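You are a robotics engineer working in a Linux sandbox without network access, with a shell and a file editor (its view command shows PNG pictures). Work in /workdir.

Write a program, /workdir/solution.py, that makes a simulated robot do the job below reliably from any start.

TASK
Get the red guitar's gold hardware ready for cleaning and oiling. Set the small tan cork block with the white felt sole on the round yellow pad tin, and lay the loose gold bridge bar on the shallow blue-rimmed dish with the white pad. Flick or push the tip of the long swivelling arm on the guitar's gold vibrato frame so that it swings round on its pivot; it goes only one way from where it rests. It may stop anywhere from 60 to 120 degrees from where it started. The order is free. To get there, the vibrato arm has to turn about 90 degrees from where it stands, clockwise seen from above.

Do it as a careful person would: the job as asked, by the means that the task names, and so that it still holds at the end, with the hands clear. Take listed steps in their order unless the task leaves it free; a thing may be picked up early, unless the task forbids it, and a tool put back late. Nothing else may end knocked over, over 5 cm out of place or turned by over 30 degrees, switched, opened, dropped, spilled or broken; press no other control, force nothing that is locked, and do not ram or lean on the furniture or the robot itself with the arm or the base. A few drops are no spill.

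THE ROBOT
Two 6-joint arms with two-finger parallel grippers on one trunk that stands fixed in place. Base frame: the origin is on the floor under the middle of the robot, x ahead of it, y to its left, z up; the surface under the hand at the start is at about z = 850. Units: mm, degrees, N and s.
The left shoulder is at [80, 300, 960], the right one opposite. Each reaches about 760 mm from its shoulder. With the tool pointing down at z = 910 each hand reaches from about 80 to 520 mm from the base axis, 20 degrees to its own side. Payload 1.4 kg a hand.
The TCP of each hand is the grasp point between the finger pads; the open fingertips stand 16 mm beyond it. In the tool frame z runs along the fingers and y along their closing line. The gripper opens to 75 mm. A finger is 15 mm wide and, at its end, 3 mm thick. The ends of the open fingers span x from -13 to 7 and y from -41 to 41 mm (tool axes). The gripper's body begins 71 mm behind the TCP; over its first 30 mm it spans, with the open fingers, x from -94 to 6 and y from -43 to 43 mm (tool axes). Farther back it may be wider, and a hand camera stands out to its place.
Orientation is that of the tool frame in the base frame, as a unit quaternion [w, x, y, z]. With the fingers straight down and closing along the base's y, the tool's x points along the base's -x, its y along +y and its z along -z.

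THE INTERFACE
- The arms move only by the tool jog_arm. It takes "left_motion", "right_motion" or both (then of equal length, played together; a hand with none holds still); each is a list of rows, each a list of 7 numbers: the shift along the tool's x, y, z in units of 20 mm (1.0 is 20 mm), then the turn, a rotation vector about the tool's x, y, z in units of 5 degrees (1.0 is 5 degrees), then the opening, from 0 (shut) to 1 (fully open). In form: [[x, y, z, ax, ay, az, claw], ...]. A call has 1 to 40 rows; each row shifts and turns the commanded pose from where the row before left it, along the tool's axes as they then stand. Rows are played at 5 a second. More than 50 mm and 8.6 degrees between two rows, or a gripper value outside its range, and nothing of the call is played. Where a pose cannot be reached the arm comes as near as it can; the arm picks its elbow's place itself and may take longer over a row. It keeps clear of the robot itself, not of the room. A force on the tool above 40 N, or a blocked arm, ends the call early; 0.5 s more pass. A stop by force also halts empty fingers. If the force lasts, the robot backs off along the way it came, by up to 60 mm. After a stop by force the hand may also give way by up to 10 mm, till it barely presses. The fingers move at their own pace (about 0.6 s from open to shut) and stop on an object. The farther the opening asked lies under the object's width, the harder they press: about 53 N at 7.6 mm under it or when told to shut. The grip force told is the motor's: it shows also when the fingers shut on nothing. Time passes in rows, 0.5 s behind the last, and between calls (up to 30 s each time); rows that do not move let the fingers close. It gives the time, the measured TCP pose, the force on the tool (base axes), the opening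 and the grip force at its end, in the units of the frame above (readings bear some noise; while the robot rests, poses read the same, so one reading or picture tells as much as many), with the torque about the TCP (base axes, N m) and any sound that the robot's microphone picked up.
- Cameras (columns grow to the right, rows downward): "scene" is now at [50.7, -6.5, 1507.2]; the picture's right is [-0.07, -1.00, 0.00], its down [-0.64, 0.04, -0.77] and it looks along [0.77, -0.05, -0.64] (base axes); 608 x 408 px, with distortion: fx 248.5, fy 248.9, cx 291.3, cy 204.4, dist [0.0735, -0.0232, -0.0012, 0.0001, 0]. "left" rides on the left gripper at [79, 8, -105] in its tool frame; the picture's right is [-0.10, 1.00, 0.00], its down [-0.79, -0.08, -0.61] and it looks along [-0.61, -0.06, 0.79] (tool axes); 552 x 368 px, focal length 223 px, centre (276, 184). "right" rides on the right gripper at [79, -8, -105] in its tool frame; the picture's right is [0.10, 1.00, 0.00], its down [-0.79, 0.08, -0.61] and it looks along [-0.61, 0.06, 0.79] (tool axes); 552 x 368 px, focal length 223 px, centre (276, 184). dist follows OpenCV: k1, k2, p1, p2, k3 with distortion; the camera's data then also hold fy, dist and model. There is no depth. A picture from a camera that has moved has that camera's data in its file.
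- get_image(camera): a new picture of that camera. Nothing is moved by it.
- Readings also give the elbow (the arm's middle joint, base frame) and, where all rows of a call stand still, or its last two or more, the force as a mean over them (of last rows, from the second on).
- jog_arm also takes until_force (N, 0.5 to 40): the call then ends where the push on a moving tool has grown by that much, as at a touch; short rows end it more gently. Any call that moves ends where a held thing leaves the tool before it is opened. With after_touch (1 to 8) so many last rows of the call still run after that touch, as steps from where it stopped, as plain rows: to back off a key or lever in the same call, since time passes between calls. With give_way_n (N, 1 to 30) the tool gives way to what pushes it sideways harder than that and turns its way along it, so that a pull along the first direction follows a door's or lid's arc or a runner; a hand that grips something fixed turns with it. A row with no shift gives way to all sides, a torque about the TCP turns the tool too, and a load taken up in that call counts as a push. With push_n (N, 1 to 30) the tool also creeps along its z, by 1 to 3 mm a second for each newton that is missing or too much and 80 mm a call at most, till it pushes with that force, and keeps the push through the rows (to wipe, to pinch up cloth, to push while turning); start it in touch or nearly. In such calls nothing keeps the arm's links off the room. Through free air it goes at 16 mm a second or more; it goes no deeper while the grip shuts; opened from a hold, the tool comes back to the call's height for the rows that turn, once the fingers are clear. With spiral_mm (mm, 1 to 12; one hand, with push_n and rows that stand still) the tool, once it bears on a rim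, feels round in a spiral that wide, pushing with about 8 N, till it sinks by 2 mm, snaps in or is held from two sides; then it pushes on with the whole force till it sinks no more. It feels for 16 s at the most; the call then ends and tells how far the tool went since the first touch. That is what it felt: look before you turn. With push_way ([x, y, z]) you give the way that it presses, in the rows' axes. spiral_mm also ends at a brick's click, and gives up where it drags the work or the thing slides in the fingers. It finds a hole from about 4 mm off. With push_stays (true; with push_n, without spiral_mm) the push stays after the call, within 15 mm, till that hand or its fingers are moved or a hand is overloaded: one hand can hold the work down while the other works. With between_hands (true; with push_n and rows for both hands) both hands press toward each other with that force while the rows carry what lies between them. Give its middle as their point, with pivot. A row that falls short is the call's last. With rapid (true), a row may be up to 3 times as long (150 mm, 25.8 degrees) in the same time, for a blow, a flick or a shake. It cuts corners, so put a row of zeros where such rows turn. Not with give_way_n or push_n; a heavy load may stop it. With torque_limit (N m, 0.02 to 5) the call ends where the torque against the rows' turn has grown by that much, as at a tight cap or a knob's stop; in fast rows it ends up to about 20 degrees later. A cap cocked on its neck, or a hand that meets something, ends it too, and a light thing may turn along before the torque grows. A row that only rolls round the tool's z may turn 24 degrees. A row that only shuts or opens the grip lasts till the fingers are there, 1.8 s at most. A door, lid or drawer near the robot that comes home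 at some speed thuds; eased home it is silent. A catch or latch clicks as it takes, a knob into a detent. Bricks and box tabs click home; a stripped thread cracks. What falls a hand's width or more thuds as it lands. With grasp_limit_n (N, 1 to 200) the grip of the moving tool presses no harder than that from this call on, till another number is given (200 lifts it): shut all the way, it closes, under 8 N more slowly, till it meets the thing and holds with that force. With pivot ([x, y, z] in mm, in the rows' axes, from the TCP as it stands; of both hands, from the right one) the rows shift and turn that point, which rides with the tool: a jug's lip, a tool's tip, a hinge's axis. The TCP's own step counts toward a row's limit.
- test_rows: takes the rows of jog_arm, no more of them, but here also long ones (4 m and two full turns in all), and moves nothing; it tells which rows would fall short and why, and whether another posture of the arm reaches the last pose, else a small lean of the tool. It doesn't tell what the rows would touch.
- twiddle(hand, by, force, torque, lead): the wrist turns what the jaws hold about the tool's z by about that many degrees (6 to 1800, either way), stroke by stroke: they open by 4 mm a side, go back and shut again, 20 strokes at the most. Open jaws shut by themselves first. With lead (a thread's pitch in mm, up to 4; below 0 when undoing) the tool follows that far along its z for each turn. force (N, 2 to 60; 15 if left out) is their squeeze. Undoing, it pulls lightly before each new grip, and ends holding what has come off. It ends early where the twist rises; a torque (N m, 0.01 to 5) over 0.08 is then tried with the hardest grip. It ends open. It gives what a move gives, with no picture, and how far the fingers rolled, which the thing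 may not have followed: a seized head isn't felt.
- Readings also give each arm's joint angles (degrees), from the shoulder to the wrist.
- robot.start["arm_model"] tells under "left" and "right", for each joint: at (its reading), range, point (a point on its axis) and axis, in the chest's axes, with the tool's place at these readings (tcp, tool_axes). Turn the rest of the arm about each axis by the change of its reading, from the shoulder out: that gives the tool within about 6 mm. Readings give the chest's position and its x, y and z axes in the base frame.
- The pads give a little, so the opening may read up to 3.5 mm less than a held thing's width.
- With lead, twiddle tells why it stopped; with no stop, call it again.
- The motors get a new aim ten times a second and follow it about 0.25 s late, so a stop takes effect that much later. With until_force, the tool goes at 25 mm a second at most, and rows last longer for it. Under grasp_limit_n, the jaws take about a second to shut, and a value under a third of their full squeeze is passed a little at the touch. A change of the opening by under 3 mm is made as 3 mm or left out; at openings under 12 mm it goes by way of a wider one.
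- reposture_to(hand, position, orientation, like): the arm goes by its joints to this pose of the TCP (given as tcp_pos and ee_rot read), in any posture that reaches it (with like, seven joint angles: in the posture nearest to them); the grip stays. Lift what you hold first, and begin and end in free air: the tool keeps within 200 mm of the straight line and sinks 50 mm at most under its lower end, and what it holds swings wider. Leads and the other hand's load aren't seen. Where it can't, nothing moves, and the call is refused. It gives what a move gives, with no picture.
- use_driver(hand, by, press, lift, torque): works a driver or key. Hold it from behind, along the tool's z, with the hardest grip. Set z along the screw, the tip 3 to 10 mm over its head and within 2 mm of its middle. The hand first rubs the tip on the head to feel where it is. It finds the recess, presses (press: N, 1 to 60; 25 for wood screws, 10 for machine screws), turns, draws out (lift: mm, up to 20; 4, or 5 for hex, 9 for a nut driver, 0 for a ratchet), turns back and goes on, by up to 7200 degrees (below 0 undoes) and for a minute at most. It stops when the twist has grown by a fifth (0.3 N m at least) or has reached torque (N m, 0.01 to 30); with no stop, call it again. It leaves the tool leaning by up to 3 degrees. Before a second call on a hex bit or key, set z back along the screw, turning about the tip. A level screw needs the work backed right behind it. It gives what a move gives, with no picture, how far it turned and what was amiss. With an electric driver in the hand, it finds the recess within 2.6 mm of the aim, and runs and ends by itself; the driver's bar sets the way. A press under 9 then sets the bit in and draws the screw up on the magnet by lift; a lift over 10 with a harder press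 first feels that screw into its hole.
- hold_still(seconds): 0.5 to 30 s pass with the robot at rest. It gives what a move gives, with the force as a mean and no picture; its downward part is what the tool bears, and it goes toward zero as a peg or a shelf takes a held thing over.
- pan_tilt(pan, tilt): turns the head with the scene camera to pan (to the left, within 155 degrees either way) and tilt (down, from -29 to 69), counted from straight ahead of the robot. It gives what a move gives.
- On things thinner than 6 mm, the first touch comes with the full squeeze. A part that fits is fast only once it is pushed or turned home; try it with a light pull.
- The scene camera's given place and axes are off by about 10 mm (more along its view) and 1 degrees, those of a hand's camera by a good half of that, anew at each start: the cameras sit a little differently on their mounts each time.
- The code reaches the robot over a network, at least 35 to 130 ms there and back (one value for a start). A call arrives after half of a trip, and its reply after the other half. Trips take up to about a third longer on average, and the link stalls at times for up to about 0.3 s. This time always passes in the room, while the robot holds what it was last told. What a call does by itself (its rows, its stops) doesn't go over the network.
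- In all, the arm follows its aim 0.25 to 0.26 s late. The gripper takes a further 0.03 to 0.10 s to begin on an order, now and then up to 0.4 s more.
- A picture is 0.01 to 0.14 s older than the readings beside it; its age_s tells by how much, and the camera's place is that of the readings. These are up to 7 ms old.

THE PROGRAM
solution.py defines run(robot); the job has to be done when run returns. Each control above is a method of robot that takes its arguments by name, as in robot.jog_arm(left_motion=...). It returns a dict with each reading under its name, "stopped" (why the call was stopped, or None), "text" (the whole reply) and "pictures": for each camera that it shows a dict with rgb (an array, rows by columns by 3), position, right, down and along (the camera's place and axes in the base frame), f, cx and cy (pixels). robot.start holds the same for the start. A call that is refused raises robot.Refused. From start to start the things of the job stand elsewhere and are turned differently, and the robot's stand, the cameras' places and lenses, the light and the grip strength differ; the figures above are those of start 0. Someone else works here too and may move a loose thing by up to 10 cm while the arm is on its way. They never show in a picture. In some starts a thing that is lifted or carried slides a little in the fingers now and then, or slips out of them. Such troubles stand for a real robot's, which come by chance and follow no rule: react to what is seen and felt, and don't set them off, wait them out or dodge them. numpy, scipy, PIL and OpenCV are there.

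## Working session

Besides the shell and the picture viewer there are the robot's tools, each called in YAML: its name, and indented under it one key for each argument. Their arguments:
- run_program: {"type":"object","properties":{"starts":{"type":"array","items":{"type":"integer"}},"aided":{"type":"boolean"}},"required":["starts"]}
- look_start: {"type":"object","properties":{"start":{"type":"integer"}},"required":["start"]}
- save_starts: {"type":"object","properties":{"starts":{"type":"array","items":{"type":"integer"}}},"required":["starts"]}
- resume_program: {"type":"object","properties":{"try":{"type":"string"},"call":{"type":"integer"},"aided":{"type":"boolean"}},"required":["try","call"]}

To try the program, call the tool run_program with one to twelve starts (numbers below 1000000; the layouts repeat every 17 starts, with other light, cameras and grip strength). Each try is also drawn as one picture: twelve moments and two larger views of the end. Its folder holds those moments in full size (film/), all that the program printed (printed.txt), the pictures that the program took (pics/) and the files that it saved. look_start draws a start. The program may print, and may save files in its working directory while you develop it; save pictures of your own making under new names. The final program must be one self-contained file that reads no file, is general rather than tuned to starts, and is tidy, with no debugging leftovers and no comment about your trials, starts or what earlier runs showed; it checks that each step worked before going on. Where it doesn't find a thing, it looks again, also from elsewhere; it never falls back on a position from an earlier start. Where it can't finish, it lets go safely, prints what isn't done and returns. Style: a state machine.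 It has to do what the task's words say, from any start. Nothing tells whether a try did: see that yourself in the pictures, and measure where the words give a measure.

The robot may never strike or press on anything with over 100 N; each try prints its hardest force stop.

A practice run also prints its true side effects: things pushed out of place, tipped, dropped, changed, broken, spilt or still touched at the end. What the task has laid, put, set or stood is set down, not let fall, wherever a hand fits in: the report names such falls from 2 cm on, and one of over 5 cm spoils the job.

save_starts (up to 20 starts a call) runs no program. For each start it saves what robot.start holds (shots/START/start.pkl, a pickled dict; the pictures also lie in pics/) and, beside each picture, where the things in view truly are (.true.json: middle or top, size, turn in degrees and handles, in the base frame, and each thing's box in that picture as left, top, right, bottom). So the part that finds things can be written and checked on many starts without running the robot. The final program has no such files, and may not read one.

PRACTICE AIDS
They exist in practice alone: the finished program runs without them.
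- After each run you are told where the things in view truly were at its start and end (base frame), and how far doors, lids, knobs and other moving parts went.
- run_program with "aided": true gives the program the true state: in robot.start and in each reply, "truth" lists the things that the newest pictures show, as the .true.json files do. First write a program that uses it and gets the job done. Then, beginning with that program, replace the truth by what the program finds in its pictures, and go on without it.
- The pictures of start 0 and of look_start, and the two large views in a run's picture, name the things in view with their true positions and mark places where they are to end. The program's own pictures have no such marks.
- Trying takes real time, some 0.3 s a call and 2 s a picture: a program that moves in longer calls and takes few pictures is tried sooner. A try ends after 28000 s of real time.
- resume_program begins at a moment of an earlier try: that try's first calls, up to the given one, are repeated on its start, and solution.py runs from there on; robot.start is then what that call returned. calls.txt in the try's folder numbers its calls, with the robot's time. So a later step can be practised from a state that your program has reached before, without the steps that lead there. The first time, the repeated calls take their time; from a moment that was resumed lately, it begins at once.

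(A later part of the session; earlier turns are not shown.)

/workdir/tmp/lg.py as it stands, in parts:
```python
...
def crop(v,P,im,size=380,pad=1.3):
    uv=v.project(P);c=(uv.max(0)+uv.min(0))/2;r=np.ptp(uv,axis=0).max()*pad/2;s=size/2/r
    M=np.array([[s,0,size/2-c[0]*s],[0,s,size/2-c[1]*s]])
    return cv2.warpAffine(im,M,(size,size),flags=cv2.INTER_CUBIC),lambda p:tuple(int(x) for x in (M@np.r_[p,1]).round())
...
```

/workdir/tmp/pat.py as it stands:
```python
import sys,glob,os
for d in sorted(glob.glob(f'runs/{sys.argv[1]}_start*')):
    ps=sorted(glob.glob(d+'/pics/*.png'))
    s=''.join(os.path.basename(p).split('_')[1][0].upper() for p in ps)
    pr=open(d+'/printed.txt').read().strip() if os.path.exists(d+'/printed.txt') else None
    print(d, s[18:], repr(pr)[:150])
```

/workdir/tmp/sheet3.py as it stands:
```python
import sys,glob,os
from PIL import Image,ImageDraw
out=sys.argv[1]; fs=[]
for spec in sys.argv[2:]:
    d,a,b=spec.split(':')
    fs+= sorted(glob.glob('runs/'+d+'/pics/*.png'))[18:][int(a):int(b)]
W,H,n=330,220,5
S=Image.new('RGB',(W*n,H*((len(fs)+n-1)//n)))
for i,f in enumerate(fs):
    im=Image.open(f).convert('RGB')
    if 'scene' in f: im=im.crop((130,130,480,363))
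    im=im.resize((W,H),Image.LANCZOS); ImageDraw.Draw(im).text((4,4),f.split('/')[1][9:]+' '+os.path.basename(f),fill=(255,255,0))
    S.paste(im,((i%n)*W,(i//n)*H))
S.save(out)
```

View /workdir/tmp/a.png

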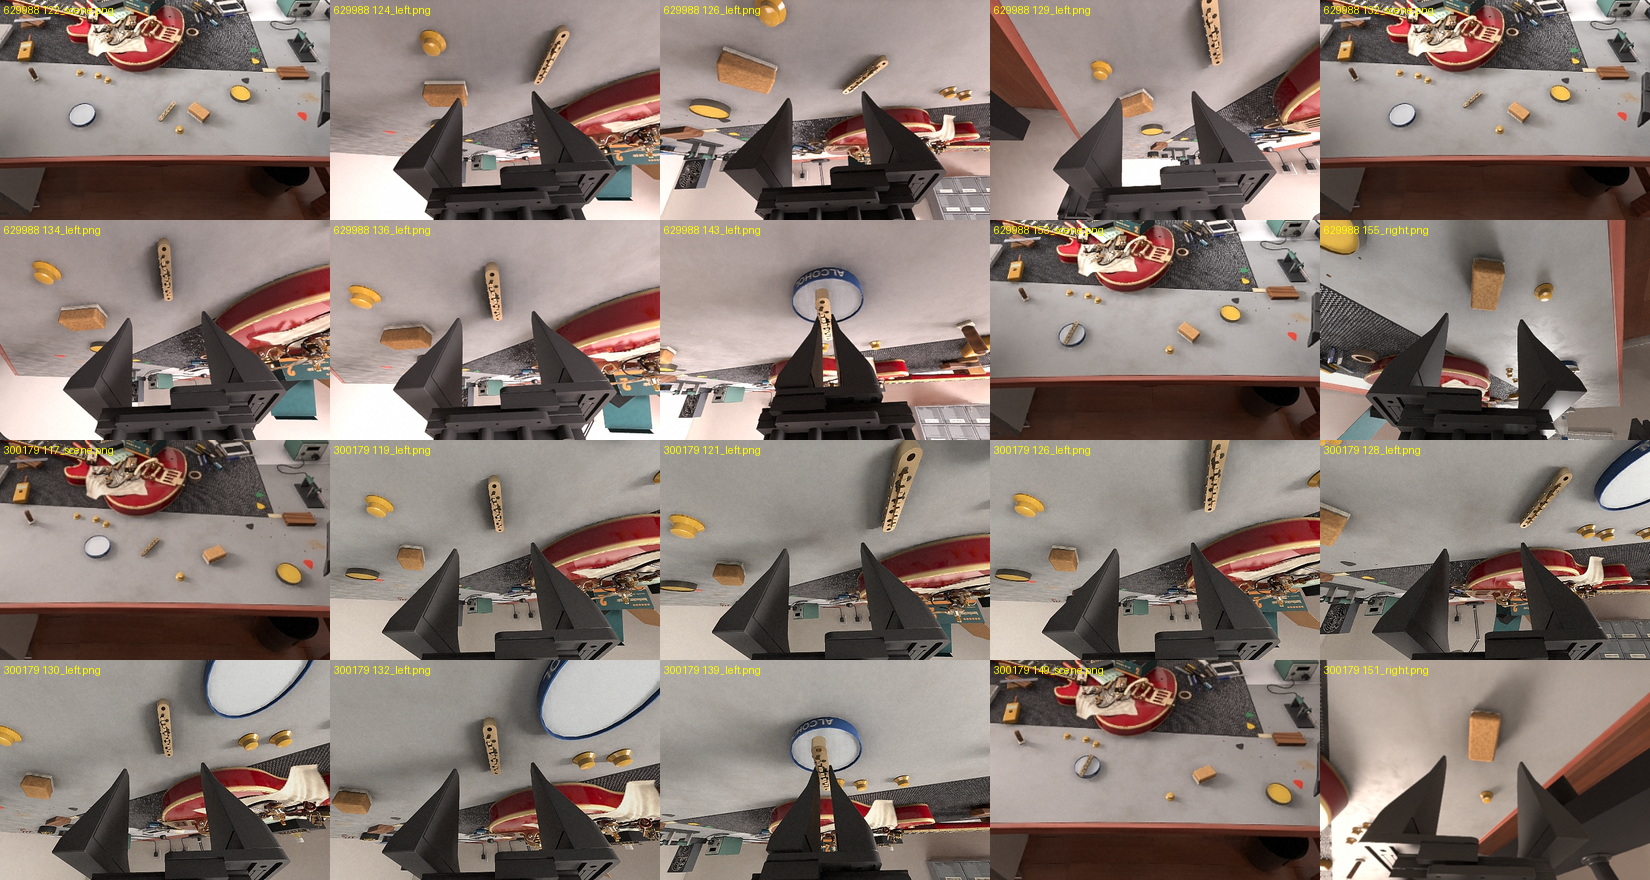

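run_program:
  starts: [801237,814906,827354,839871,852440,866018,878593,891162,903745,917320,930884,944459]

```text
start 801237: the program ran to its end; ended at 219 s after 145 calls; force stops 0; side effects: none; picture: runs/037_start801237/film.png
truly, at the start (base frame, mm): felt polishing block middle [469.0, -177.0, 864.0], turned 114.0 degrees; oil pad tin middle [412.0, -376.0, 856.0], turned -42.0 degrees; gold guitar bridge middle [503.0, 19.0, 857.0], turned -39.0 degrees; alcohol pad dish middle [502.0, 186.0, 856.0], turned -82.0 degrees; vibrato arm middle [813.0, -21.0, 942.0], turned to 0.0 degrees (shut 0.0, open 130.0); guitar pick middle [448.0, -450.0, 851.0], turned -90.0 degrees; guitar pick middle [596.0, -321.0, 851.0], turned 40.0 degrees; gold control knob middle [400.0, -70.0, 857.0], turned -90.0 degrees; gold control knob middle [598.0, 172.0, 857.0], turned -90.0 degrees; gold control knob middle [635.0, 280.0, 857.0], turned -90.0 degrees; gold control knob middle [620.0, 210.0, 857.0], turned -90.0 degrees; soldering block middle [620.0, -485.0, 859.0], turned -90.0 degrees; tone link middle [747.0, 148.0, 905.0]; neck tone pot middle [762.0, 177.0, 914.0], turned -118.0 degrees; gauss meter middle [774.0, 515.0, 863.0], turned -78.0 degrees; polishing cloth middle [795.0, 164.0, 900.0], its own corners [[749.0, 272.0, 852.0], [696.0, 29.0, 901.0], [881.0, 78.0, 901.0], [874.0, 271.0, 901.0]], 95% lying open
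truly, at the end (base frame, mm): felt polishing block middle [415.0, -377.0, 875.0], turned 91.0 degrees; oil pad tin middle [412.0, -376.0, 856.0], turned -42.0 degrees; gold guitar bridge middle [506.0, 189.0, 868.0], turned -31.0 degrees; alcohol pad dish middle [502.0, 186.0, 856.0], turned -82.0 degrees; vibrato arm middle [822.0, 43.0, 942.0], turned to 80.9 degrees (shut 0.0, open 130.0); guitar pick middle [448.0, -450.0, 851.0], turned -90.0 degrees; felt oil dauber middle [610.0, 430.0, 877.0], turned -55.0 degrees; guitar pick middle [596.0, -321.0, 851.0], turned 40.0 degrees; soldering block middle [620.0, -485.0, 859.0], turned -90.0 degrees; gold control knob middle [635.0, 280.0, 857.0], turned -90.0 degrees; gold control knob middle [400.0, -70.0, 857.0], turned -90.0 degrees; gold control knob middle [620.0, 210.0, 857.0], turned -90.0 degrees; guitar pick middle [692.0, -379.0, 853.0], turned 110.0 degrees; gold control knob middle [598.0, 172.0, 857.0], turned -90.0 degrees; brass wool tip cleaner middle [650.0, -670.0, 863.0], turned -90.0 degrees; guitar pick middle [750.0, -397.0, 853.0], turned -15.0 degrees
truly, parts that move: vibrato arm turns from 0 (shut) to 130 (open) degrees: 0 at the start, 0 to 80.9 on the way, 80.9 at the end; neck tone pot shaft turns from 0 (shut) to 300 (open) degrees: 95 at the start, 95 to 95 on the way, 95 at the end; bridge tone pot shaft turns from 0 (shut) to 300 (open) degrees: 205 at the start, 205 to 205 on the way, 205 at the end; vibrato rocker turns from -2 (shut) to 12 (open) degrees: -0 at the start, -0.2 to 0.4 on the way, 0.2 at the end; bridge volume pot shaft turns from 0 (shut) to 300 (open) degrees: 260 at the start, 260 to 260 on the way, 260 at the end

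start 814906: the program ran to its end; ended at 201 s after 136 calls; force stops 0; side effects: none; picture: runs/037_start814906/film.png
truly, at the start (base frame, mm): felt polishing block middle [510.0, -154.0, 864.0], turned 50.0 degrees; oil pad tin middle [427.0, -270.0, 856.0], turned -66.0 degrees; gold guitar bridge middle [537.0, 20.0, 857.0], turned 126.0 degrees; alcohol pad dish middle [457.0, 222.0, 856.0], turned -27.0 degrees; vibrato arm middle [813.0, 79.0, 942.0], turned to 0.0 degrees (shut 0.0, open 130.0); guitar pick middle [448.0, -350.0, 851.0], turned -90.0 degrees; gold control knob middle [598.0, 272.0, 857.0], turned -90.0 degrees; guitar pick middle [596.0, -221.0, 851.0], turned 40.0 degrees; gold control knob middle [620.0, 310.0, 857.0], turned -90.0 degrees; soldering block middle [620.0, -385.0, 859.0], turned -90.0 degrees; gold control knob middle [635.0, 380.0, 857.0], turned -90.0 degrees; gold control knob middle [400.0, 30.0, 857.0], turned -90.0 degrees; guitar pick middle [692.0, -279.0, 853.0], turned 110.0 degrees; felt oil dauber middle [610.0, 530.0, 877.0], turned -55.0 degrees; tone link middle [747.0, 248.0, 905.0]; guitar pick middle [750.0, -297.0, 853.0], turned -15.0 degrees
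truly, at the end (base frame, mm): felt polishing block middle [429.0, -272.0, 875.0], turned 29.0 degrees; oil pad tin middle [427.0, -270.0, 856.0], turned -66.0 degrees; gold guitar bridge middle [452.0, 226.0, 868.0], turned 150.0 degrees; alcohol pad dish middle [457.0, 222.0, 856.0], turned -27.0 degrees; vibrato arm middle [823.0, 144.0, 942.0], turned to 82.1 degrees (shut 0.0, open 130.0); guitar pick middle [448.0, -350.0, 851.0], turned -90.0 degrees; soldering block middle [620.0, -385.0, 859.0], turned -90.0 degrees; felt oil dauber middle [610.0, 530.0, 877.0], turned -55.0 degrees; gold control knob middle [598.0, 272.0, 857.0], turned -90.0 degrees; gold control knob middle [635.0, 380.0, 857.0], turned -90.0 degrees; gold control knob middle [620.0, 310.0, 857.0], turned -90.0 degrees; guitar pick middle [596.0, -221.0, 851.0], turned 40.0 degrees; brass wool tip cleaner middle [650.0, -570.0, 863.0], turned -90.0 degrees; guitar pick middle [692.0, -279.0, 853.0], turned 110.0 degrees; gold control knob middle [400.0, 30.0, 857.0], turned -90.0 degrees; soldering iron middle [719.0, -470.0, 898.0], turned 180.0 degrees
truly, parts that move: vibrato arm turns from 0 (shut) to 130 (open) degrees: 0 at the start, 0 to 82.1 on the way, 82.1 at the end; bridge tone pot shaft turns from 0 (shut) to 300 (open) degrees: 205 at the start, 205 to 205 on the way, 205 at the end; bridge volume pot shaft turns from 0 (shut) to 300 (open) degrees: 260 at the start, 260 to 260 on the way, 260 at the end; vibrato rocker turns from -2 (shut) to 12 (open) degrees: -0 at the start, -0 to 0.5 on the way, 0.2 at the end; neck tone pot shaft turns from 0 (shut) to 300 (open) degrees: 95 at the start, 95 to 95 on the way, 95 at the end

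start 827354: the program ran to its end; ended at 212 s after 142 calls; force stops 0; side effects: none; picture: runs/037_start827354/film.png
truly, at the start (base frame, mm): felt polishing block middle [540.0, 106.0, 864.0], turned 92.0 degrees; oil pad tin middle [458.0, -89.0, 856.0], turned -154.0 degrees; gold guitar bridge middle [432.0, 303.0, 857.0], turned -131.0 degrees; alcohol pad dish middle [445.0, 413.0, 856.0], turned 144.0 degrees; vibrato arm middle [813.0, 179.0, 942.0], turned to 0.0 degrees (shut 0.0, open 130.0); guitar pick middle [448.0, -250.0, 851.0], turned -90.0 degrees; gold control knob middle [400.0, 130.0, 857.0], turned -90.0 degrees; soldering block middle [620.0, -285.0, 859.0], turned -90.0 degrees; guitar pick middle [596.0, -121.0, 851.0], turned 40.0 degrees; guitar pick middle [692.0, -179.0, 853.0], turned 110.0 degrees; soldering iron middle [719.0, -370.0, 898.0], turned 180.0 degrees; tone link middle [747.0, 348.0, 905.0]; iron stand middle [745.0, -370.0, 878.0], turned -90.0 degrees; copper earth claw middle [595.0, -605.0, 854.0], turned -65.0 degrees; guitar pick middle [750.0, -197.0, 853.0], turned -15.0 degrees; neck tone pot middle [762.0, 377.0, 914.0], turned -118.0 degrees
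truly, at the end (base frame, mm): felt polishing block middle [457.0, -88.0, 875.0], turned 45.0 degrees; oil pad tin middle [458.0, -89.0, 856.0], turned -154.0 degrees; gold guitar bridge middle [440.0, 413.0, 868.0], turned -119.0 degrees; alcohol pad dish middle [442.0, 414.0, 856.0], turned 144.0 degrees; vibrato arm middle [825.0, 246.0, 942.0], turned to 85.7 degrees (shut 0.0, open 130.0); guitar pick middle [448.0, -250.0, 851.0], turned -90.0 degrees; gold control knob middle [598.0, 372.0, 857.0], turned -90.0 degrees; gold control knob middle [620.0, 410.0, 857.0], turned -90.0 degrees; gold control knob middle [400.0, 130.0, 857.0], turned -90.0 degrees; gold control knob middle [635.0, 480.0, 857.0], turned -90.0 degrees; soldering block middle [620.0, -285.0, 859.0], turned -90.0 degrees; brass wool tip cleaner middle [650.0, -470.0, 863.0], turned -90.0 degrees; copper earth claw middle [595.0, -605.0, 854.0], turned -65.0 degrees; felt oil dauber middle [610.0, 630.0, 877.0], turned -55.0 degrees; copper earth claw middle [655.0, -600.0, 854.0], turned 70.0 degrees; copper earth claw middle [625.0, -660.0, 854.0], turned -140.0 degrees
truly, parts that move: vibrato arm turns from 0 (shut) to 130 (open) degrees: 0 at the start, 0 to 85.7 on the way, 85.7 at the end; vibrato rocker turns from -2 (shut) to 12 (open) degrees: -0 at the start, -0 to 0.6 on the way, 0.2 at the end; bridge volume pot shaft turns from 0 (shut) to 300 (open) degrees: 260 at the start, 260 to 260 on the way, 260 at the end; bridge tone pot shaft turns from 0 (shut) to 300 (open) degrees: 205 at the start, 205 to 205 on the way, 205 at the end; neck tone pot shaft turns from 0 (shut) to 300 (open) degrees: 95 at the start, 95 to 95 on the way, 95 at the end

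start 839871: the program ran to its end; ended at 221 s after 143 calls; force stops 0; side effects: none; picture: runs/037_start839871/film.png
truly, at the start (base frame, mm): felt polishing block middle [467.0, 17.0, 864.0], turned 53.0 degrees; oil pad tin middle [507.0, -78.0, 856.0], turned 150.0 degrees; gold guitar bridge middle [528.0, 151.0, 857.0], turned -5.0 degrees; alcohol pad dish middle [411.0, 177.0, 856.0], turned 159.0 degrees; vibrato arm middle [813.0, 79.0, 942.0], turned to 0.0 degrees (shut 0.0, open 130.0); guitar pick middle [448.0, -350.0, 851.0], turned -90.0 degrees; gold control knob middle [598.0, 272.0, 857.0], turned -90.0 degrees; guitar pick middle [596.0, -221.0, 851.0], turned 40.0 degrees; gold control knob middle [620.0, 310.0, 857.0], turned -90.0 degrees; soldering block middle [620.0, -385.0, 859.0], turned -90.0 degrees; gold control knob middle [635.0, 380.0, 857.0], turned -90.0 degrees; gold control knob middle [400.0, 30.0, 857.0], turned -90.0 degrees; guitar pick middle [692.0, -279.0, 853.0], turned 110.0 degrees; felt oil dauber middle [610.0, 530.0, 877.0], turned -55.0 degrees; tone link middle [747.0, 248.0, 905.0]; guitar pick middle [750.0, -297.0, 853.0], turned -15.0 degrees
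truly, at the end (base frame, mm): felt polishing block middle [506.0, -78.0, 875.0], turned 45.0 degrees; oil pad tin middle [507.0, -78.0, 856.0], turned 150.0 degrees; gold guitar bridge middle [411.0, 172.0, 868.0], turned -1.0 degrees; alcohol pad dish middle [411.0, 177.0, 856.0], turned 159.0 degrees; vibrato arm middle [823.0, 144.0, 942.0], turned to 82.5 degrees (shut 0.0, open 130.0); guitar pick middle [448.0, -350.0, 851.0], turned -90.0 degrees; soldering block middle [620.0, -385.0, 859.0], turned -90.0 degrees; felt oil dauber middle [610.0, 530.0, 877.0], turned -55.0 degrees; gold control knob middle [598.0, 272.0, 857.0], turned -90.0 degrees; gold control knob middle [635.0, 380.0, 857.0], turned -90.0 degrees; gold control knob middle [620.0, 310.0, 857.0], turned -90.0 degrees; guitar pick middle [596.0, -221.0, 851.0], turned 40.0 degrees; brass wool tip cleaner middle [650.0, -570.0, 863.0], turned -90.0 degrees; guitar pick middle [692.0, -279.0, 853.0], turned 110.0 degrees; gold control knob middle [400.0, 30.0, 857.0], turned -90.0 degrees; soldering iron middle [719.0, -470.0, 898.0], turned 180.0 degrees
truly, parts that move: vibrato arm turns from 0 (shut) to 130 (open) degrees: 0 at the start, 0 to 82.5 on the way, 82.5 at the end; bridge tone pot shaft turns from 0 (shut) to 300 (open) degrees: 205 at the start, 205 to 205 on the way, 205 at the end; bridge volume pot shaft turns from 0 (shut) to 300 (open) degrees: 260 at the start, 260 to 260 on the way, 260 at the end; vibrato rocker turns from -2 (shut) to 12 (open) degrees: -0 at the start, -0.2 to 0.6 on the way, 0.2 at the end; neck tone pot shaft turns from 0 (shut) to 300 (open) degrees: 95 at the start, 95 to 95 on the way, 95 at the end

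start 852440: the program ran to its end; ended at 183 s after 121 calls; force stops 0; side effects: none; picture: runs/037_start852440/film.png
truly, at the start (base frame, mm): felt polishing block middle [534.0, 19.0, 864.0], turned 166.0 degrees; oil pad tin middle [393.0, -129.0, 856.0], turned -163.0 degrees; gold guitar bridge middle [480.0, 315.0, 857.0], turned 89.0 degrees; alcohol pad dish middle [401.0, 241.0, 856.0], turned 145.0 degrees; vibrato arm middle [813.0, 179.0, 942.0], turned to 0.0 degrees (shut 0.0, open 130.0); guitar pick middle [448.0, -250.0, 851.0], turned -90.0 degrees; gold control knob middle [400.0, 130.0, 857.0], turned -90.0 degrees; soldering block middle [620.0, -285.0, 859.0], turned -90.0 degrees; guitar pick middle [596.0, -121.0, 851.0], turned 40.0 degrees; brass wool tip cleaner middle [650.0, -470.0, 863.0], turned -90.0 degrees; guitar pick middle [692.0, -179.0, 853.0], turned 110.0 degrees; soldering iron middle [719.0, -370.0, 898.0], turned 180.0 degrees; tone link middle [747.0, 348.0, 905.0]; iron stand middle [745.0, -370.0, 878.0], turned -90.0 degrees; copper earth claw middle [595.0, -605.0, 854.0], turned -65.0 degrees; guitar pick middle [750.0, -197.0, 853.0], turned -15.0 degrees
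truly, at the end (base frame, mm): felt polishing block middle [394.0, -132.0, 875.0], turned 135.0 degrees; oil pad tin middle [393.0, -129.0, 856.0], turned -163.0 degrees; gold guitar bridge middle [403.0, 241.0, 868.0], turned 75.0 degrees; alcohol pad dish middle [401.0, 241.0, 856.0], turned 145.0 degrees; vibrato arm middle [824.0, 245.0, 942.0], turned to 84.3 degrees (shut 0.0, open 130.0); guitar pick middle [448.0, -250.0, 851.0], turned -90.0 degrees; gold control knob middle [598.0, 372.0, 857.0], turned -90.0 degrees; gold control knob middle [620.0, 410.0, 857.0], turned -90.0 degrees; gold control knob middle [400.0, 130.0, 857.0], turned -90.0 degrees; gold control knob middle [635.0, 480.0, 857.0], turned -90.0 degrees; soldering block middle [620.0, -285.0, 859.0], turned -90.0 degrees; brass wool tip cleaner middle [650.0, -470.0, 863.0], turned -90.0 degrees; copper earth claw middle [595.0, -605.0, 854.0], turned -65.0 degrees; felt oil dauber middle [610.0, 630.0, 877.0], turned -55.0 degrees; copper earth claw middle [655.0, -600.0, 854.0], turned 70.0 degrees; copper earth claw middle [625.0, -660.0, 854.0], turned -140.0 degrees
truly, parts that move: vibrato arm turns from 0 (shut) to 130 (open) degrees: 0 at the start, 0 to 84.3 on the way, 84.3 at the end; vibrato rocker turns from -2 (shut) to 12 (open) degrees: -0 at the start, -0.3 to 0.2 on the way, 0.2 at the end; neck tone pot shaft turns from 0 (shut) to 300 (open) degrees: 95 at the start, 95 to 95 on the way, 95 at the end; bridge volume pot shaft turns from 0 (shut) to 300 (open) degrees: 260 at the start, 260 to 260 on the way, 260 at the end; bridge tone pot shaft turns from 0 (shut) to 300 (open) degrees: 205 at the start, 205 to 205 on the way, 205 at the end

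start 866018: the program ran to its end; ended at 227 s after 157 calls; force stops 0; side effects: none; picture: runs/037_start866018/film.png
truly, at the start (base frame, mm): felt polishing block middle [446.0, -44.0, 864.0], turned 104.0 degrees; oil pad tin middle [521.0, -170.0, 856.0], turned 31.0 degrees; gold guitar bridge middle [469.0, 180.0, 857.0], turned -77.0 degrees; alcohol pad dish middle [522.0, 290.0, 856.0], turned 98.0 degrees; vibrato arm middle [813.0, 179.0, 942.0], turned to 0.0 degrees (shut 0.0, open 130.0); guitar pick middle [448.0, -250.0, 851.0], turned -90.0 degrees; gold control knob middle [400.0, 130.0, 857.0], turned -90.0 degrees; soldering block middle [620.0, -285.0, 859.0], turned -90.0 degrees; guitar pick middle [596.0, -121.0, 851.0], turned 40.0 degrees; brass wool tip cleaner middle [650.0, -470.0, 863.0], turned -90.0 degrees; guitar pick middle [692.0, -179.0, 853.0], turned 110.0 degrees; soldering iron middle [719.0, -370.0, 898.0], turned 180.0 degrees; tone link middle [747.0, 348.0, 905.0]; iron stand middle [745.0, -370.0, 878.0], turned -90.0 degrees; copper earth claw middle [595.0, -605.0, 854.0], turned -65.0 degrees; guitar pick middle [750.0, -197.0, 853.0], turned -15.0 degrees
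truly, at the end (base frame, mm): felt polishing block middle [523.0, -173.0, 875.0], turned 31.0 degrees; oil pad tin middle [521.0, -170.0, 856.0], turned 31.0 degrees; gold guitar bridge middle [517.0, 292.0, 868.0], turned 0.0 degrees; alcohol pad dish middle [522.0, 290.0, 856.0], turned 98.0 degrees; vibrato arm middle [824.0, 245.0, 942.0], turned to 84.8 degrees (shut 0.0, open 130.0); guitar pick middle [448.0, -250.0, 851.0], turned -90.0 degrees; gold control knob middle [598.0, 372.0, 857.0], turned -90.0 degrees; gold control knob middle [620.0, 410.0, 857.0], turned -90.0 degrees; gold control knob middle [400.0, 130.0, 857.0], turned -90.0 degrees; gold control knob middle [635.0, 480.0, 857.0], turned -90.0 degrees; soldering block middle [620.0, -285.0, 859.0], turned -90.0 degrees; brass wool tip cleaner middle [650.0, -470.0, 863.0], turned -90.0 degrees; copper earth claw middle [595.0, -605.0, 854.0], turned -65.0 degrees; felt oil dauber middle [610.0, 630.0, 877.0], turned -55.0 degrees; copper earth claw middle [655.0, -600.0, 854.0], turned 70.0 degrees; copper earth claw middle [625.0, -660.0, 854.0], turned -140.0 degrees
truly, parts that move: vibrato arm turns from 0 (shut) to 130 (open) degrees: 0 at the start, 0 to 84.8 on the way, 84.8 at the end; vibrato rocker turns from -2 (shut) to 12 (open) degrees: -0 at the start, -0.1 to 0.5 on the way, 0.2 at the end; bridge tone pot shaft turns from 0 (shut) to 300 (open) degrees: 205 at the start, 205 to 205 on the way, 205 at the end; bridge volume pot shaft turns from 0 (shut) to 300 (open) degrees: 260 at the start, 260 to 260 on the way, 260 at the end; neck tone pot shaft turns from 0 (shut) to 300 (open) degrees: 95 at the start, 95 to 95 on the way, 95 at the end

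start 878593: the program ran to its end; ended at 214 s after 143 calls; force stops 0; side effects: none; picture: runs/037_start878593/film.png
truly, at the start (base frame, mm): felt polishing block middle [496.0, -88.0, 864.0], turned -9.0 degrees; oil pad tin middle [461.0, -291.0, 856.0], turned 159.0 degrees; gold guitar bridge middle [422.0, 109.0, 857.0], turned -39.0 degrees; alcohol pad dish middle [495.0, 333.0, 856.0], turned -110.0 degrees; vibrato arm middle [813.0, 79.0, 942.0], turned to 0.0 degrees (shut 0.0, open 130.0); guitar pick middle [448.0, -350.0, 851.0], turned -90.0 degrees; gold control knob middle [598.0, 272.0, 857.0], turned -90.0 degrees; guitar pick middle [596.0, -221.0, 851.0], turned 40.0 degrees; gold control knob middle [620.0, 310.0, 857.0], turned -90.0 degrees; soldering block middle [620.0, -385.0, 859.0], turned -90.0 degrees; gold control knob middle [400.0, 30.0, 857.0], turned -90.0 degrees; guitar pick middle [692.0, -279.0, 853.0], turned 110.0 degrees; felt oil dauber middle [610.0, 530.0, 877.0], turned -55.0 degrees; tone link middle [747.0, 248.0, 905.0]; guitar pick middle [750.0, -297.0, 853.0], turned -15.0 degrees; neck tone pot middle [762.0, 277.0, 914.0], turned -118.0 degrees
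truly, at the end (base frame, mm): felt polishing block middle [458.0, -289.0, 875.0], turned -30.0 degrees; oil pad tin middle [461.0, -291.0, 856.0], turned 159.0 degrees; gold guitar bridge middle [493.0, 334.0, 868.0], turned -31.0 degrees; alcohol pad dish middle [495.0, 333.0, 856.0], turned -110.0 degrees; vibrato arm middle [823.0, 144.0, 942.0], turned to 82.9 degrees (shut 0.0, open 130.0); guitar pick middle [448.0, -350.0, 851.0], turned -90.0 degrees; felt oil dauber middle [610.0, 530.0, 877.0], turned -55.0 degrees; soldering block middle [620.0, -385.0, 859.0], turned -90.0 degrees; gold control knob middle [598.0, 272.0, 857.0], turned -90.0 degrees; gold control knob middle [635.0, 380.0, 857.0], turned -90.0 degrees; gold control knob middle [620.0, 310.0, 857.0], turned -90.0 degrees; guitar pick middle [596.0, -221.0, 851.0], turned 40.0 degrees; brass wool tip cleaner middle [650.0, -570.0, 863.0], turned -90.0 degrees; guitar pick middle [692.0, -279.0, 853.0], turned 110.0 degrees; gold control knob middle [400.0, 30.0, 857.0], turned -90.0 degrees; soldering iron middle [719.0, -470.0, 898.0], turned 180.0 degrees
truly, parts that move: vibrato arm turns from 0 (shut) to 130 (open) degrees: 0 at the start, 0 to 82.9 on the way, 82.9 at the end; bridge tone pot shaft turns from 0 (shut) to 300 (open) degrees: 205 at the start, 205 to 205 on the way, 205 at the end; bridge volume pot shaft turns from 0 (shut) to 300 (open) degrees: 260 at the start, 260 to 260 on the way, 260 at the end; vibrato rocker turns from -2 (shut) to 12 (open) degrees: -0 at the start, -1 to 0.2 on the way, 0.2 at the end

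start 891162: the program ran to its end; ended at 213 s after 136 calls; force stops 0; side effects: none; picture: runs/037_start891162/film.png
truly, at the start (base frame, mm): felt polishing block middle [531.0, -282.0, 864.0], turned 121.0 degrees; oil pad tin middle [381.0, -215.0, 856.0], turned 147.0 degrees; gold guitar bridge middle [498.0, 28.0, 857.0], turned -170.0 degrees; alcohol pad dish middle [377.0, 145.0, 856.0], turned 8.0 degrees; vibrato arm middle [813.0, -21.0, 942.0], turned to 0.0 degrees (shut 0.0, open 130.0); guitar pick middle [448.0, -450.0, 851.0], turned -90.0 degrees; gold control knob middle [598.0, 172.0, 857.0], turned -90.0 degrees; gold control knob middle [635.0, 280.0, 857.0], turned -90.0 degrees; gold control knob middle [620.0, 210.0, 857.0], turned -90.0 degrees; soldering block middle [620.0, -485.0, 859.0], turned -90.0 degrees; brass wool tip cleaner middle [650.0, -670.0, 863.0], turned -90.0 degrees; guitar pick middle [596.0, -321.0, 851.0], turned 40.0 degrees; gold control knob middle [400.0, -70.0, 857.0], turned -90.0 degrees; copper earth claw middle [595.0, -805.0, 854.0], turned -65.0 degrees; tone link middle [747.0, 148.0, 905.0]; neck tone pot middle [762.0, 177.0, 914.0], turned -118.0 degrees
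truly, at the end (base frame, mm): felt polishing block middle [379.0, -216.0, 875.0], turned 135.0 degrees; oil pad tin middle [381.0, -215.0, 856.0], turned 147.0 degrees; gold guitar bridge middle [382.0, 144.0, 868.0], turned -165.0 degrees; alcohol pad dish middle [379.0, 144.0, 856.0], turned 8.0 degrees; vibrato arm middle [821.0, 42.0, 942.0], turned to 79.2 degrees (shut 0.0, open 130.0); guitar pick middle [448.0, -450.0, 851.0], turned -90.0 degrees; felt oil dauber middle [610.0, 430.0, 877.0], turned -55.0 degrees; guitar pick middle [596.0, -321.0, 851.0], turned 40.0 degrees; soldering block middle [620.0, -485.0, 859.0], turned -90.0 degrees; gold control knob middle [635.0, 280.0, 857.0], turned -90.0 degrees; gold control knob middle [400.0, -70.0, 857.0], turned -90.0 degrees; gold control knob middle [620.0, 210.0, 857.0], turned -90.0 degrees; guitar pick middle [692.0, -379.0, 853.0], turned 110.0 degrees; gold control knob middle [598.0, 172.0, 857.0], turned -90.0 degrees; brass wool tip cleaner middle [650.0, -670.0, 863.0], turned -90.0 degrees; guitar pick middle [750.0, -397.0, 853.0], turned -15.0 degrees
truly, parts that move: vibrato arm turns from 0 (shut) to 130 (open) degrees: 0 at the start, 0 to 79.2 on the way, 79.2 at the end; neck tone pot shaft turns from 0 (shut) to 300 (open) degrees: 95 at the start, 95 to 95 on the way, 95 at the end; bridge tone pot shaft turns from 0 (shut) to 300 (open) degrees: 205 at the start, 205 to 205 on the way, 205 at the end; vibrato rocker turns from -2 (shut) to 12 (open) degrees: -0 at the start, -0.2 to 0.4 on the way, 0.2 at the end; bridge volume pot shaft turns from 0 (shut) to 300 (open) degrees: 260 at the start, 260 to 260 on the way, 260 at the end

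start 903745: the program ran to its end; ended at 187 s after 127 calls; force stops 0; side effects: none; picture: runs/037_start903745/film.png
truly, at the start (base frame, mm): felt polishing block middle [555.0, -63.0, 864.0], turned 56.0 degrees; oil pad tin middle [388.0, -67.0, 856.0], turned -96.0 degrees; gold guitar bridge middle [416.0, 175.0, 857.0], turned -178.0 degrees; alcohol pad dish middle [438.0, 312.0, 856.0], turned 82.0 degrees; vibrato arm middle [813.0, 179.0, 942.0], turned to 0.0 degrees (shut 0.0, open 130.0); guitar pick middle [448.0, -250.0, 851.0], turned -90.0 degrees; gold control knob middle [400.0, 130.0, 857.0], turned -90.0 degrees; soldering block middle [620.0, -285.0, 859.0], turned -90.0 degrees; guitar pick middle [596.0, -121.0, 851.0], turned 40.0 degrees; brass wool tip cleaner middle [650.0, -470.0, 863.0], turned -90.0 degrees; guitar pick middle [692.0, -179.0, 853.0], turned 110.0 degrees; soldering iron middle [719.0, -370.0, 898.0], turned 180.0 degrees; tone link middle [747.0, 348.0, 905.0]; iron stand middle [745.0, -370.0, 878.0], turned -90.0 degrees; copper earth claw middle [595.0, -605.0, 854.0], turned -65.0 degrees; guitar pick middle [750.0, -197.0, 853.0], turned -15.0 degrees
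truly, at the end (base frame, mm): felt polishing block middle [389.0, -64.0, 875.0], turned 59.0 degrees; oil pad tin middle [388.0, -67.0, 856.0], turned -96.0 degrees; gold guitar bridge middle [436.0, 309.0, 868.0], turned -150.0 degrees; alcohol pad dish middle [438.0, 312.0, 856.0], turned 82.0 degrees; vibrato arm middle [824.0, 245.0, 942.0], turned to 83.9 degrees (shut 0.0, open 130.0); guitar pick middle [448.0, -250.0, 851.0], turned -90.0 degrees; gold control knob middle [598.0, 372.0, 857.0], turned -90.0 degrees; gold control knob middle [620.0, 410.0, 857.0], turned -90.0 degrees; gold control knob middle [400.0, 130.0, 857.0], turned -90.0 degrees; gold control knob middle [635.0, 480.0, 857.0], turned -90.0 degrees; soldering block middle [620.0, -285.0, 859.0], turned -90.0 degrees; brass wool tip cleaner middle [650.0, -470.0, 863.0], turned -90.0 degrees; copper earth claw middle [595.0, -605.0, 854.0], turned -65.0 degrees; felt oil dauber middle [610.0, 630.0, 877.0], turned -55.0 degrees; copper earth claw middle [655.0, -600.0, 854.0], turned 70.0 degrees; copper earth claw middle [625.0, -660.0, 854.0], turned -140.0 degrees
truly, parts that move: vibrato arm turns from 0 (shut) to 130 (open) degrees: 0 at the start, 0 to 84.1 on the way, 83.9 at the end; vibrato rocker turns from -2 (shut) to 12 (open) degrees: -0 at the start, -0 to 0.5 on the way, 0.2 at the end; bridge volume pot shaft turns from 0 (shut) to 300 (open) degrees: 260 at the start, 260 to 260 on the way, 260 at the end; bridge tone pot shaft turns from 0 (shut) to 300 (open) degrees: 205 at the start, 205 to 205 on the way, 205 at the end

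start 917320: the program ran to its end; ended at 212 s after 137 calls; force stops 0; side effects: none; picture: runs/037_start917320/film.png
truly, at the start (base frame, mm): felt polishing block middle [494.0, -92.0, 864.0], turned 25.0 degrees; oil pad tin middle [479.0, -271.0, 856.0], turned -111.0 degrees; gold guitar bridge middle [462.0, -25.0, 857.0], turned 20.0 degrees; alcohol pad dish middle [476.0, 188.0, 856.0], turned -147.0 degrees; vibrato arm middle [813.0, -21.0, 942.0], turned to 0.0 degrees (shut 0.0, open 130.0); guitar pick middle [448.0, -450.0, 851.0], turned -90.0 degrees; guitar pick middle [596.0, -321.0, 851.0], turned 40.0 degrees; gold control knob middle [400.0, -70.0, 857.0], turned -90.0 degrees; gold control knob middle [635.0, 280.0, 857.0], turned -90.0 degrees; gold control knob middle [598.0, 172.0, 857.0], turned -90.0 degrees; gold control knob middle [620.0, 210.0, 857.0], turned -90.0 degrees; soldering block middle [620.0, -485.0, 859.0], turned -90.0 degrees; guitar pick middle [692.0, -379.0, 853.0], turned 110.0 degrees; tone link middle [747.0, 148.0, 905.0]; neck tone pot middle [762.0, 177.0, 914.0], turned -118.0 degrees; meter key middle [742.0, 508.0, 875.0], slid to -0.0 (shut 0.0, open 2.0)
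truly, at the end (base frame, mm): felt polishing block middle [476.0, -274.0, 875.0], turned 0.0 degrees; oil pad tin middle [479.0, -271.0, 856.0], turned -111.0 degrees; gold guitar bridge middle [477.0, 188.0, 868.0], turned 30.0 degrees; alcohol pad dish middle [476.0, 188.0, 856.0], turned -147.0 degrees; vibrato arm middle [821.0, 43.0, 942.0], turned to 79.8 degrees (shut 0.0, open 130.0); guitar pick middle [448.0, -450.0, 851.0], turned -90.0 degrees; felt oil dauber middle [610.0, 430.0, 877.0], turned -55.0 degrees; guitar pick middle [596.0, -321.0, 851.0], turned 40.0 degrees; soldering block middle [620.0, -485.0, 859.0], turned -90.0 degrees; gold control knob middle [635.0, 280.0, 857.0], turned -90.0 degrees; gold control knob middle [620.0, 210.0, 857.0], turned -90.0 degrees; gold control knob middle [400.0, -70.0, 857.0], turned -90.0 degrees; gold control knob middle [598.0, 172.0, 857.0], turned -90.0 degrees; guitar pick middle [692.0, -379.0, 853.0], turned 110.0 degrees; brass wool tip cleaner middle [650.0, -670.0, 863.0], turned -90.0 degrees; gauss meter middle [774.0, 515.0, 863.0], turned -78.0 degrees
truly, parts that move: vibrato arm turns from 0 (shut) to 130 (open) degrees: 0 at the start, 0 to 79.8 on the way, 79.8 at the end; meter key slides from 0 (shut) to 2 (open) mm: -0 at the start, -0 to -0 on the way, -0 at the end; neck tone pot shaft turns from 0 (shut) to 300 (open) degrees: 95 at the start, 95 to 95 on the way, 95 at the end; bridge tone pot shaft turns from 0 (shut) to 300 (open) degrees: 205 at the start, 205 to 205 on the way, 205 at the end; vibrato rocker turns from -2 (shut) to 12 (open) degrees: -0 at the start, -0.3 to 0.5 on the way, 0.2 at the end; bridge volume pot shaft turns from 0 (shut) to 300 (open) degrees: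 260 at the start, 260 to 260 on the way, 260 at the end

start 930884: the program ran to its end; ended at 190 s after 124 calls; force stops 0; side effects: none; picture: runs/037_start930884/film.png
truly, at the start (base frame, mm): felt polishing block middle [540.0, 106.0, 864.0], turned 92.0 degrees; oil pad tin middle [458.0, -89.0, 856.0], turned -154.0 degrees; gold guitar bridge middle [432.0, 303.0, 857.0], turned -131.0 degrees; alcohol pad dish middle [445.0, 413.0, 856.0], turned 144.0 degrees; vibrato arm middle [813.0, 179.0, 942.0], turned to 0.0 degrees (shut 0.0, open 130.0); guitar pick middle [448.0, -250.0, 851.0], turned -90.0 degrees; gold control knob middle [400.0, 130.0, 857.0], turned -90.0 degrees; soldering block middle [620.0, -285.0, 859.0], turned -90.0 degrees; guitar pick middle [596.0, -121.0, 851.0], turned 40.0 degrees; brass wool tip cleaner middle [650.0, -470.0, 863.0], turned -90.0 degrees; guitar pick middle [692.0, -179.0, 853.0], turned 110.0 degrees; soldering iron middle [719.0, -370.0, 898.0], turned 180.0 degrees; tone link middle [747.0, 348.0, 905.0]; iron stand middle [745.0, -370.0, 878.0], turned -90.0 degrees; copper earth claw middle [595.0, -605.0, 854.0], turned -65.0 degrees; guitar pick middle [750.0, -197.0, 853.0], turned -15.0 degrees
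truly, at the end (base frame, mm): felt polishing block middle [453.0, -87.0, 875.0], turned 104.0 degrees; oil pad tin middle [458.0, -89.0, 856.0], turned -154.0 degrees; gold guitar bridge middle [445.0, 417.0, 868.0], turned -120.0 degrees; alcohol pad dish middle [445.0, 413.0, 856.0], turned 144.0 degrees; vibrato arm middle [824.0, 245.0, 942.0], turned to 84.3 degrees (shut 0.0, open 130.0); guitar pick middle [448.0, -250.0, 851.0], turned -90.0 degrees; gold control knob middle [598.0, 372.0, 857.0], turned -90.0 degrees; gold control knob middle [620.0, 410.0, 857.0], turned -90.0 degrees; gold control knob middle [400.0, 130.0, 857.0], turned -90.0 degrees; gold control knob middle [635.0, 480.0, 857.0], turned -90.0 degrees; soldering block middle [620.0, -285.0, 859.0], turned -90.0 degrees; brass wool tip cleaner middle [650.0, -470.0, 863.0], turned -90.0 degrees; copper earth claw middle [595.0, -605.0, 854.0], turned -65.0 degrees; felt oil dauber middle [610.0, 630.0, 877.0], turned -55.0 degrees; copper earth claw middle [655.0, -600.0, 854.0], turned 70.0 degrees; copper earth claw middle [625.0, -660.0, 854.0], turned -140.0 degrees
truly, parts that move: vibrato arm turns from 0 (shut) to 130 (open) degrees: 0 at the start, 0 to 84.3 on the way, 84.3 at the end; vibrato rocker turns from -2 (shut) to 12 (open) degrees: -0 at the start, -0.2 to 0.4 on the way, 0.2 at the end; neck tone pot shaft turns from 0 (shut) to 300 (open) degrees: 95 at the start, 95 to 95 on the way, 95 at the end; bridge volume pot shaft turns from 0 (shut) to 300 (open) degrees: 260 at the start, 260 to 260 on the way, 260 at the end; bridge tone pot shaft turns from 0 (shut) to 300 (open) degrees: 205 at the start, 205 to 205 on the way, 205 at the end

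start 944459: the program ran to its end; ended at 267 s after 169 calls; force stops 0; side effects: none; picture: runs/037_start944459/film.png
truly, at the start (base frame, mm): felt polishing block middle [410.0, -169.0, 864.0], turned -109.0 degrees; oil pad tin middle [526.0, -173.0, 856.0], turned 56.0 degrees; gold guitar bridge middle [541.0, -16.0, 857.0], turned -121.0 degrees; alcohol pad dish middle [443.0, 230.0, 856.0], turned -61.0 degrees; vibrato arm middle [813.0, -21.0, 942.0], turned to 0.0 degrees (shut 0.0, open 130.0); guitar pick middle [448.0, -450.0, 851.0], turned -90.0 degrees; guitar pick middle [596.0, -321.0, 851.0], turned 40.0 degrees; gold control knob middle [400.0, -70.0, 857.0], turned -90.0 degrees; gold control knob middle [598.0, 172.0, 857.0], turned -90.0 degrees; gold control knob middle [635.0, 280.0, 857.0], turned -90.0 degrees; gold control knob middle [620.0, 210.0, 857.0], turned -90.0 degrees; felt oil dauber middle [610.0, 430.0, 877.0], turned -55.0 degrees; soldering block middle [620.0, -485.0, 859.0], turned -90.0 degrees; guitar pick middle [692.0, -379.0, 853.0], turned 110.0 degrees; guitar pick middle [750.0, -397.0, 853.0], turned -15.0 degrees; tone link middle [747.0, 148.0, 905.0]
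truly, at the end (base frame, mm): felt polishing block middle [522.0, -176.0, 875.0], turned -150.0 degrees; oil pad tin middle [526.0, -173.0, 856.0], turned 56.0 degrees; gold guitar bridge middle [439.0, 231.0, 868.0], turned -75.0 degrees; alcohol pad dish middle [443.0, 230.0, 856.0], turned -61.0 degrees; vibrato arm middle [822.0, 44.0, 942.0], turned to 81.7 degrees (shut 0.0, open 130.0); guitar pick middle [448.0, -450.0, 851.0], turned -90.0 degrees; felt oil dauber middle [610.0, 430.0, 877.0], turned -55.0 degrees; guitar pick middle [596.0, -321.0, 851.0], turned 40.0 degrees; soldering block middle [620.0, -485.0, 859.0], turned -90.0 degrees; gold control knob middle [635.0, 280.0, 857.0], turned -90.0 degrees; gold control knob middle [400.0, -70.0, 857.0], turned -90.0 degrees; gold control knob middle [620.0, 210.0, 857.0], turned -90.0 degrees; guitar pick middle [692.0, -379.0, 853.0], turned 110.0 degrees; gold control knob middle [598.0, 172.0, 857.0], turned -90.0 degrees; brass wool tip cleaner middle [650.0, -670.0, 863.0], turned -90.0 degrees; guitar pick middle [750.0, -397.0, 853.0], turned -15.0 degrees
truly, parts that move: vibrato arm turns from 0 (shut) to 130 (open) degrees: 0 at the start, 0 to 81.7 on the way, 81.7 at the end; meter key slides from 0 (shut) to 2 (open) mm: -0 at the start, -0 to -0 on the way, -0 at the end; neck tone pot shaft turns from 0 (shut) to 300 (open) degrees: 95 at the start, 95 to 95 on the way, 95 at the end; bridge tone pot shaft turns from 0 (shut) to 300 (open) degrees: 205 at the start, 205 to 205 on the way, 205 at the end; vibrato rocker turns from -2 (shut) to 12 (open) degrees: -0 at the start, -0.2 to 0.3 on the way, 0.2 at the end; bridge volume pot shaft turns from 0 (shut) to 300 (open) degrees: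 260 at the start, 260 to 260 on the way, 260 at the end
```

```bash
cd /workdir; python3 tmp/pat.py 037; cmp solution.py tmp/final_v3.py && cmp solution.py runs/037_start944459/solution.py && echo same; grep -nE "open\(|truth|pickle|imwrite|\.save\(" solution.py
cat > tmp/ends.py <<'E'
import glob
from PIL import Image,ImageDraw
ds=sorted(glob.glob('runs/037_start*')); W,H,n=400,250,4
S=Image.new('RGB',(W*n,H*3))
for i,d in enumerate(ds):
    f=sorted(glob.glob(d+'/pics/*scene.png'))[-1]
    im=Image.open(f).convert('RGB').crop((130,110,470,322)).resize((W,H),Image.LANCZOS)
    ImageDraw.Draw(im).text((4,4),d[14:],fill=(255,255,0)); S.paste(im,((i%n)*W,(i//n)*H))
S.save('tmp/a.png')
E
python3 tmp/ends.py
```

```text
runs/037_start801237 SRRRRSLLLLSLLLLLSRRRS ''
runs/037_start814906 SLLLLSLLLSRRRS ''
runs/037_start827354 SLLLLSLLLLSLLLSLLLS ''
runs/037_start839871 SLLLLSLLLLLSLLLSRRRS ''
runs/037_start852440 SLLLLSLLLSLLLS ''
runs/037_start866018 SLLLLSLLSLLLSRRRS ''
runs/037_start878593 SLLLLSLLLSRRRS ''
runs/037_start891162 SRRRRSLLLLSLLLSRRRS ''
runs/037_start903745 SLLLLSLLLSRRRSS ''
runs/037_start917320 SRRRRSLLLLSLLLLLSRRRS ''
runs/037_start930884 SLLLLSLLLSLLLS ''
runs/037_start944459 SRRRRSLLLLSRRSLLSLLLSRRRS ''
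same
```

View /workdir/tmp/a.png

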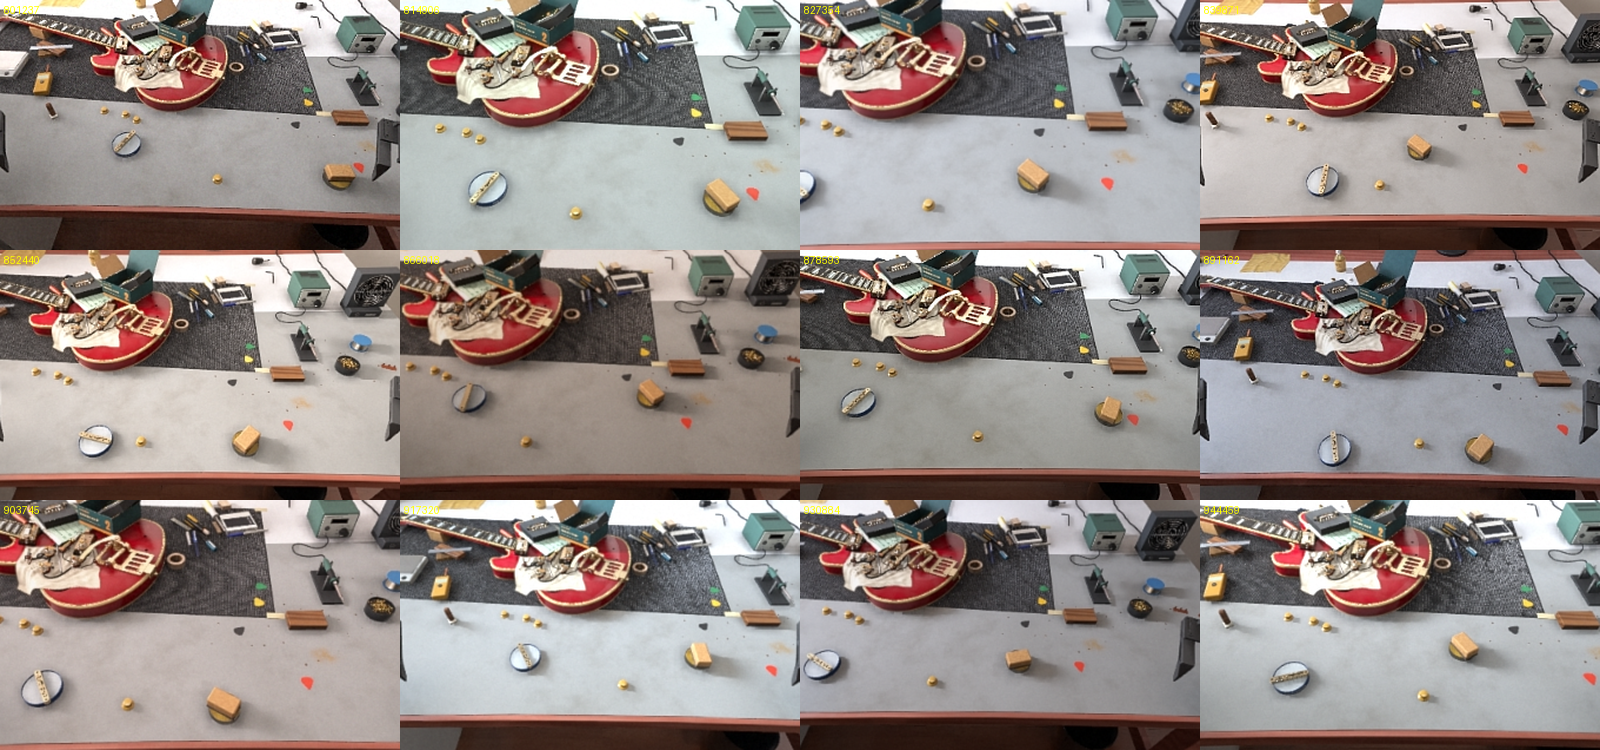

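```bash
cd /workdir; python3 tmp/sheet3.py tmp/a.png 037_start866018:5:10 037_start944459:13:18
```

```text
(no output)
```

View /workdir/tmp/a.png

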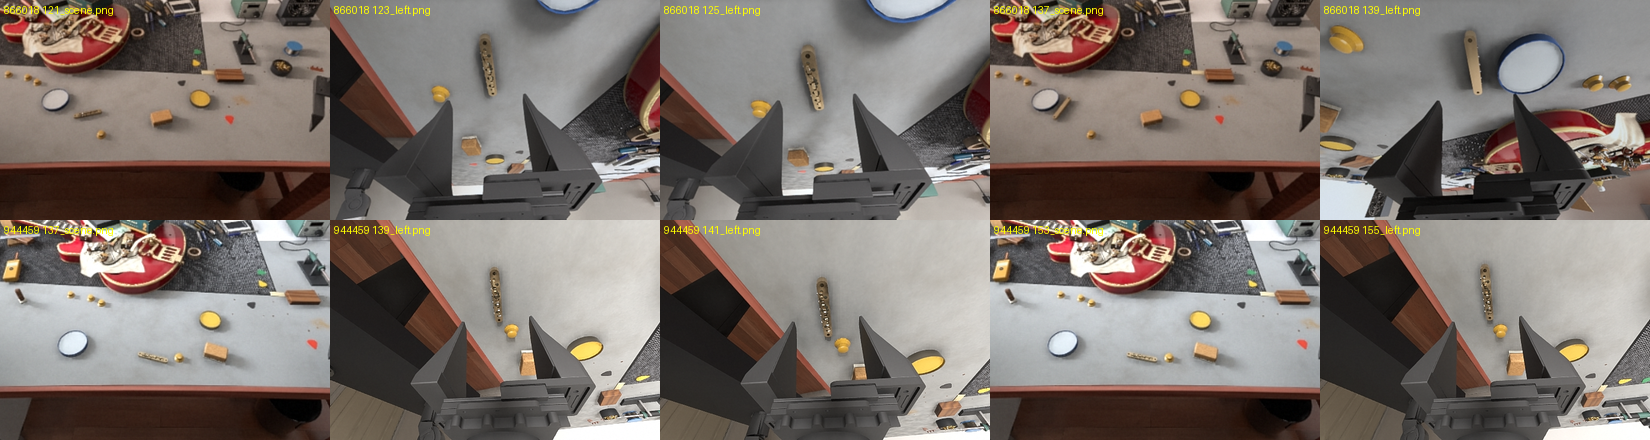

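```bash
cd /workdir; cat > tmp/z.py <<'E'
import glob
from PIL import Image,ImageDraw
S=Image.new('RGB',(1200,300))
items=[('037_start866018',-8),('037_start866018',-7),('037_start866018',-6),('037_start944459',-6)]
for i,(d,k) in enumerate(items):
    f=sorted(glob.glob(f'runs/{d}/pics/*.png'))[k]
    im=Image.open(f).convert('RGB').crop((176,30,376,230)).resize((300,300),Image.LANCZOS)
    ImageDraw.Draw(im).text((4,4),d[9:]+' '+f.split('/')[-1],fill=(255,255,0)); S.paste(im,(i*300,0))
S.save('tmp/a.png')
E
python3 tmp/z.py
```

```text
(no output)
```

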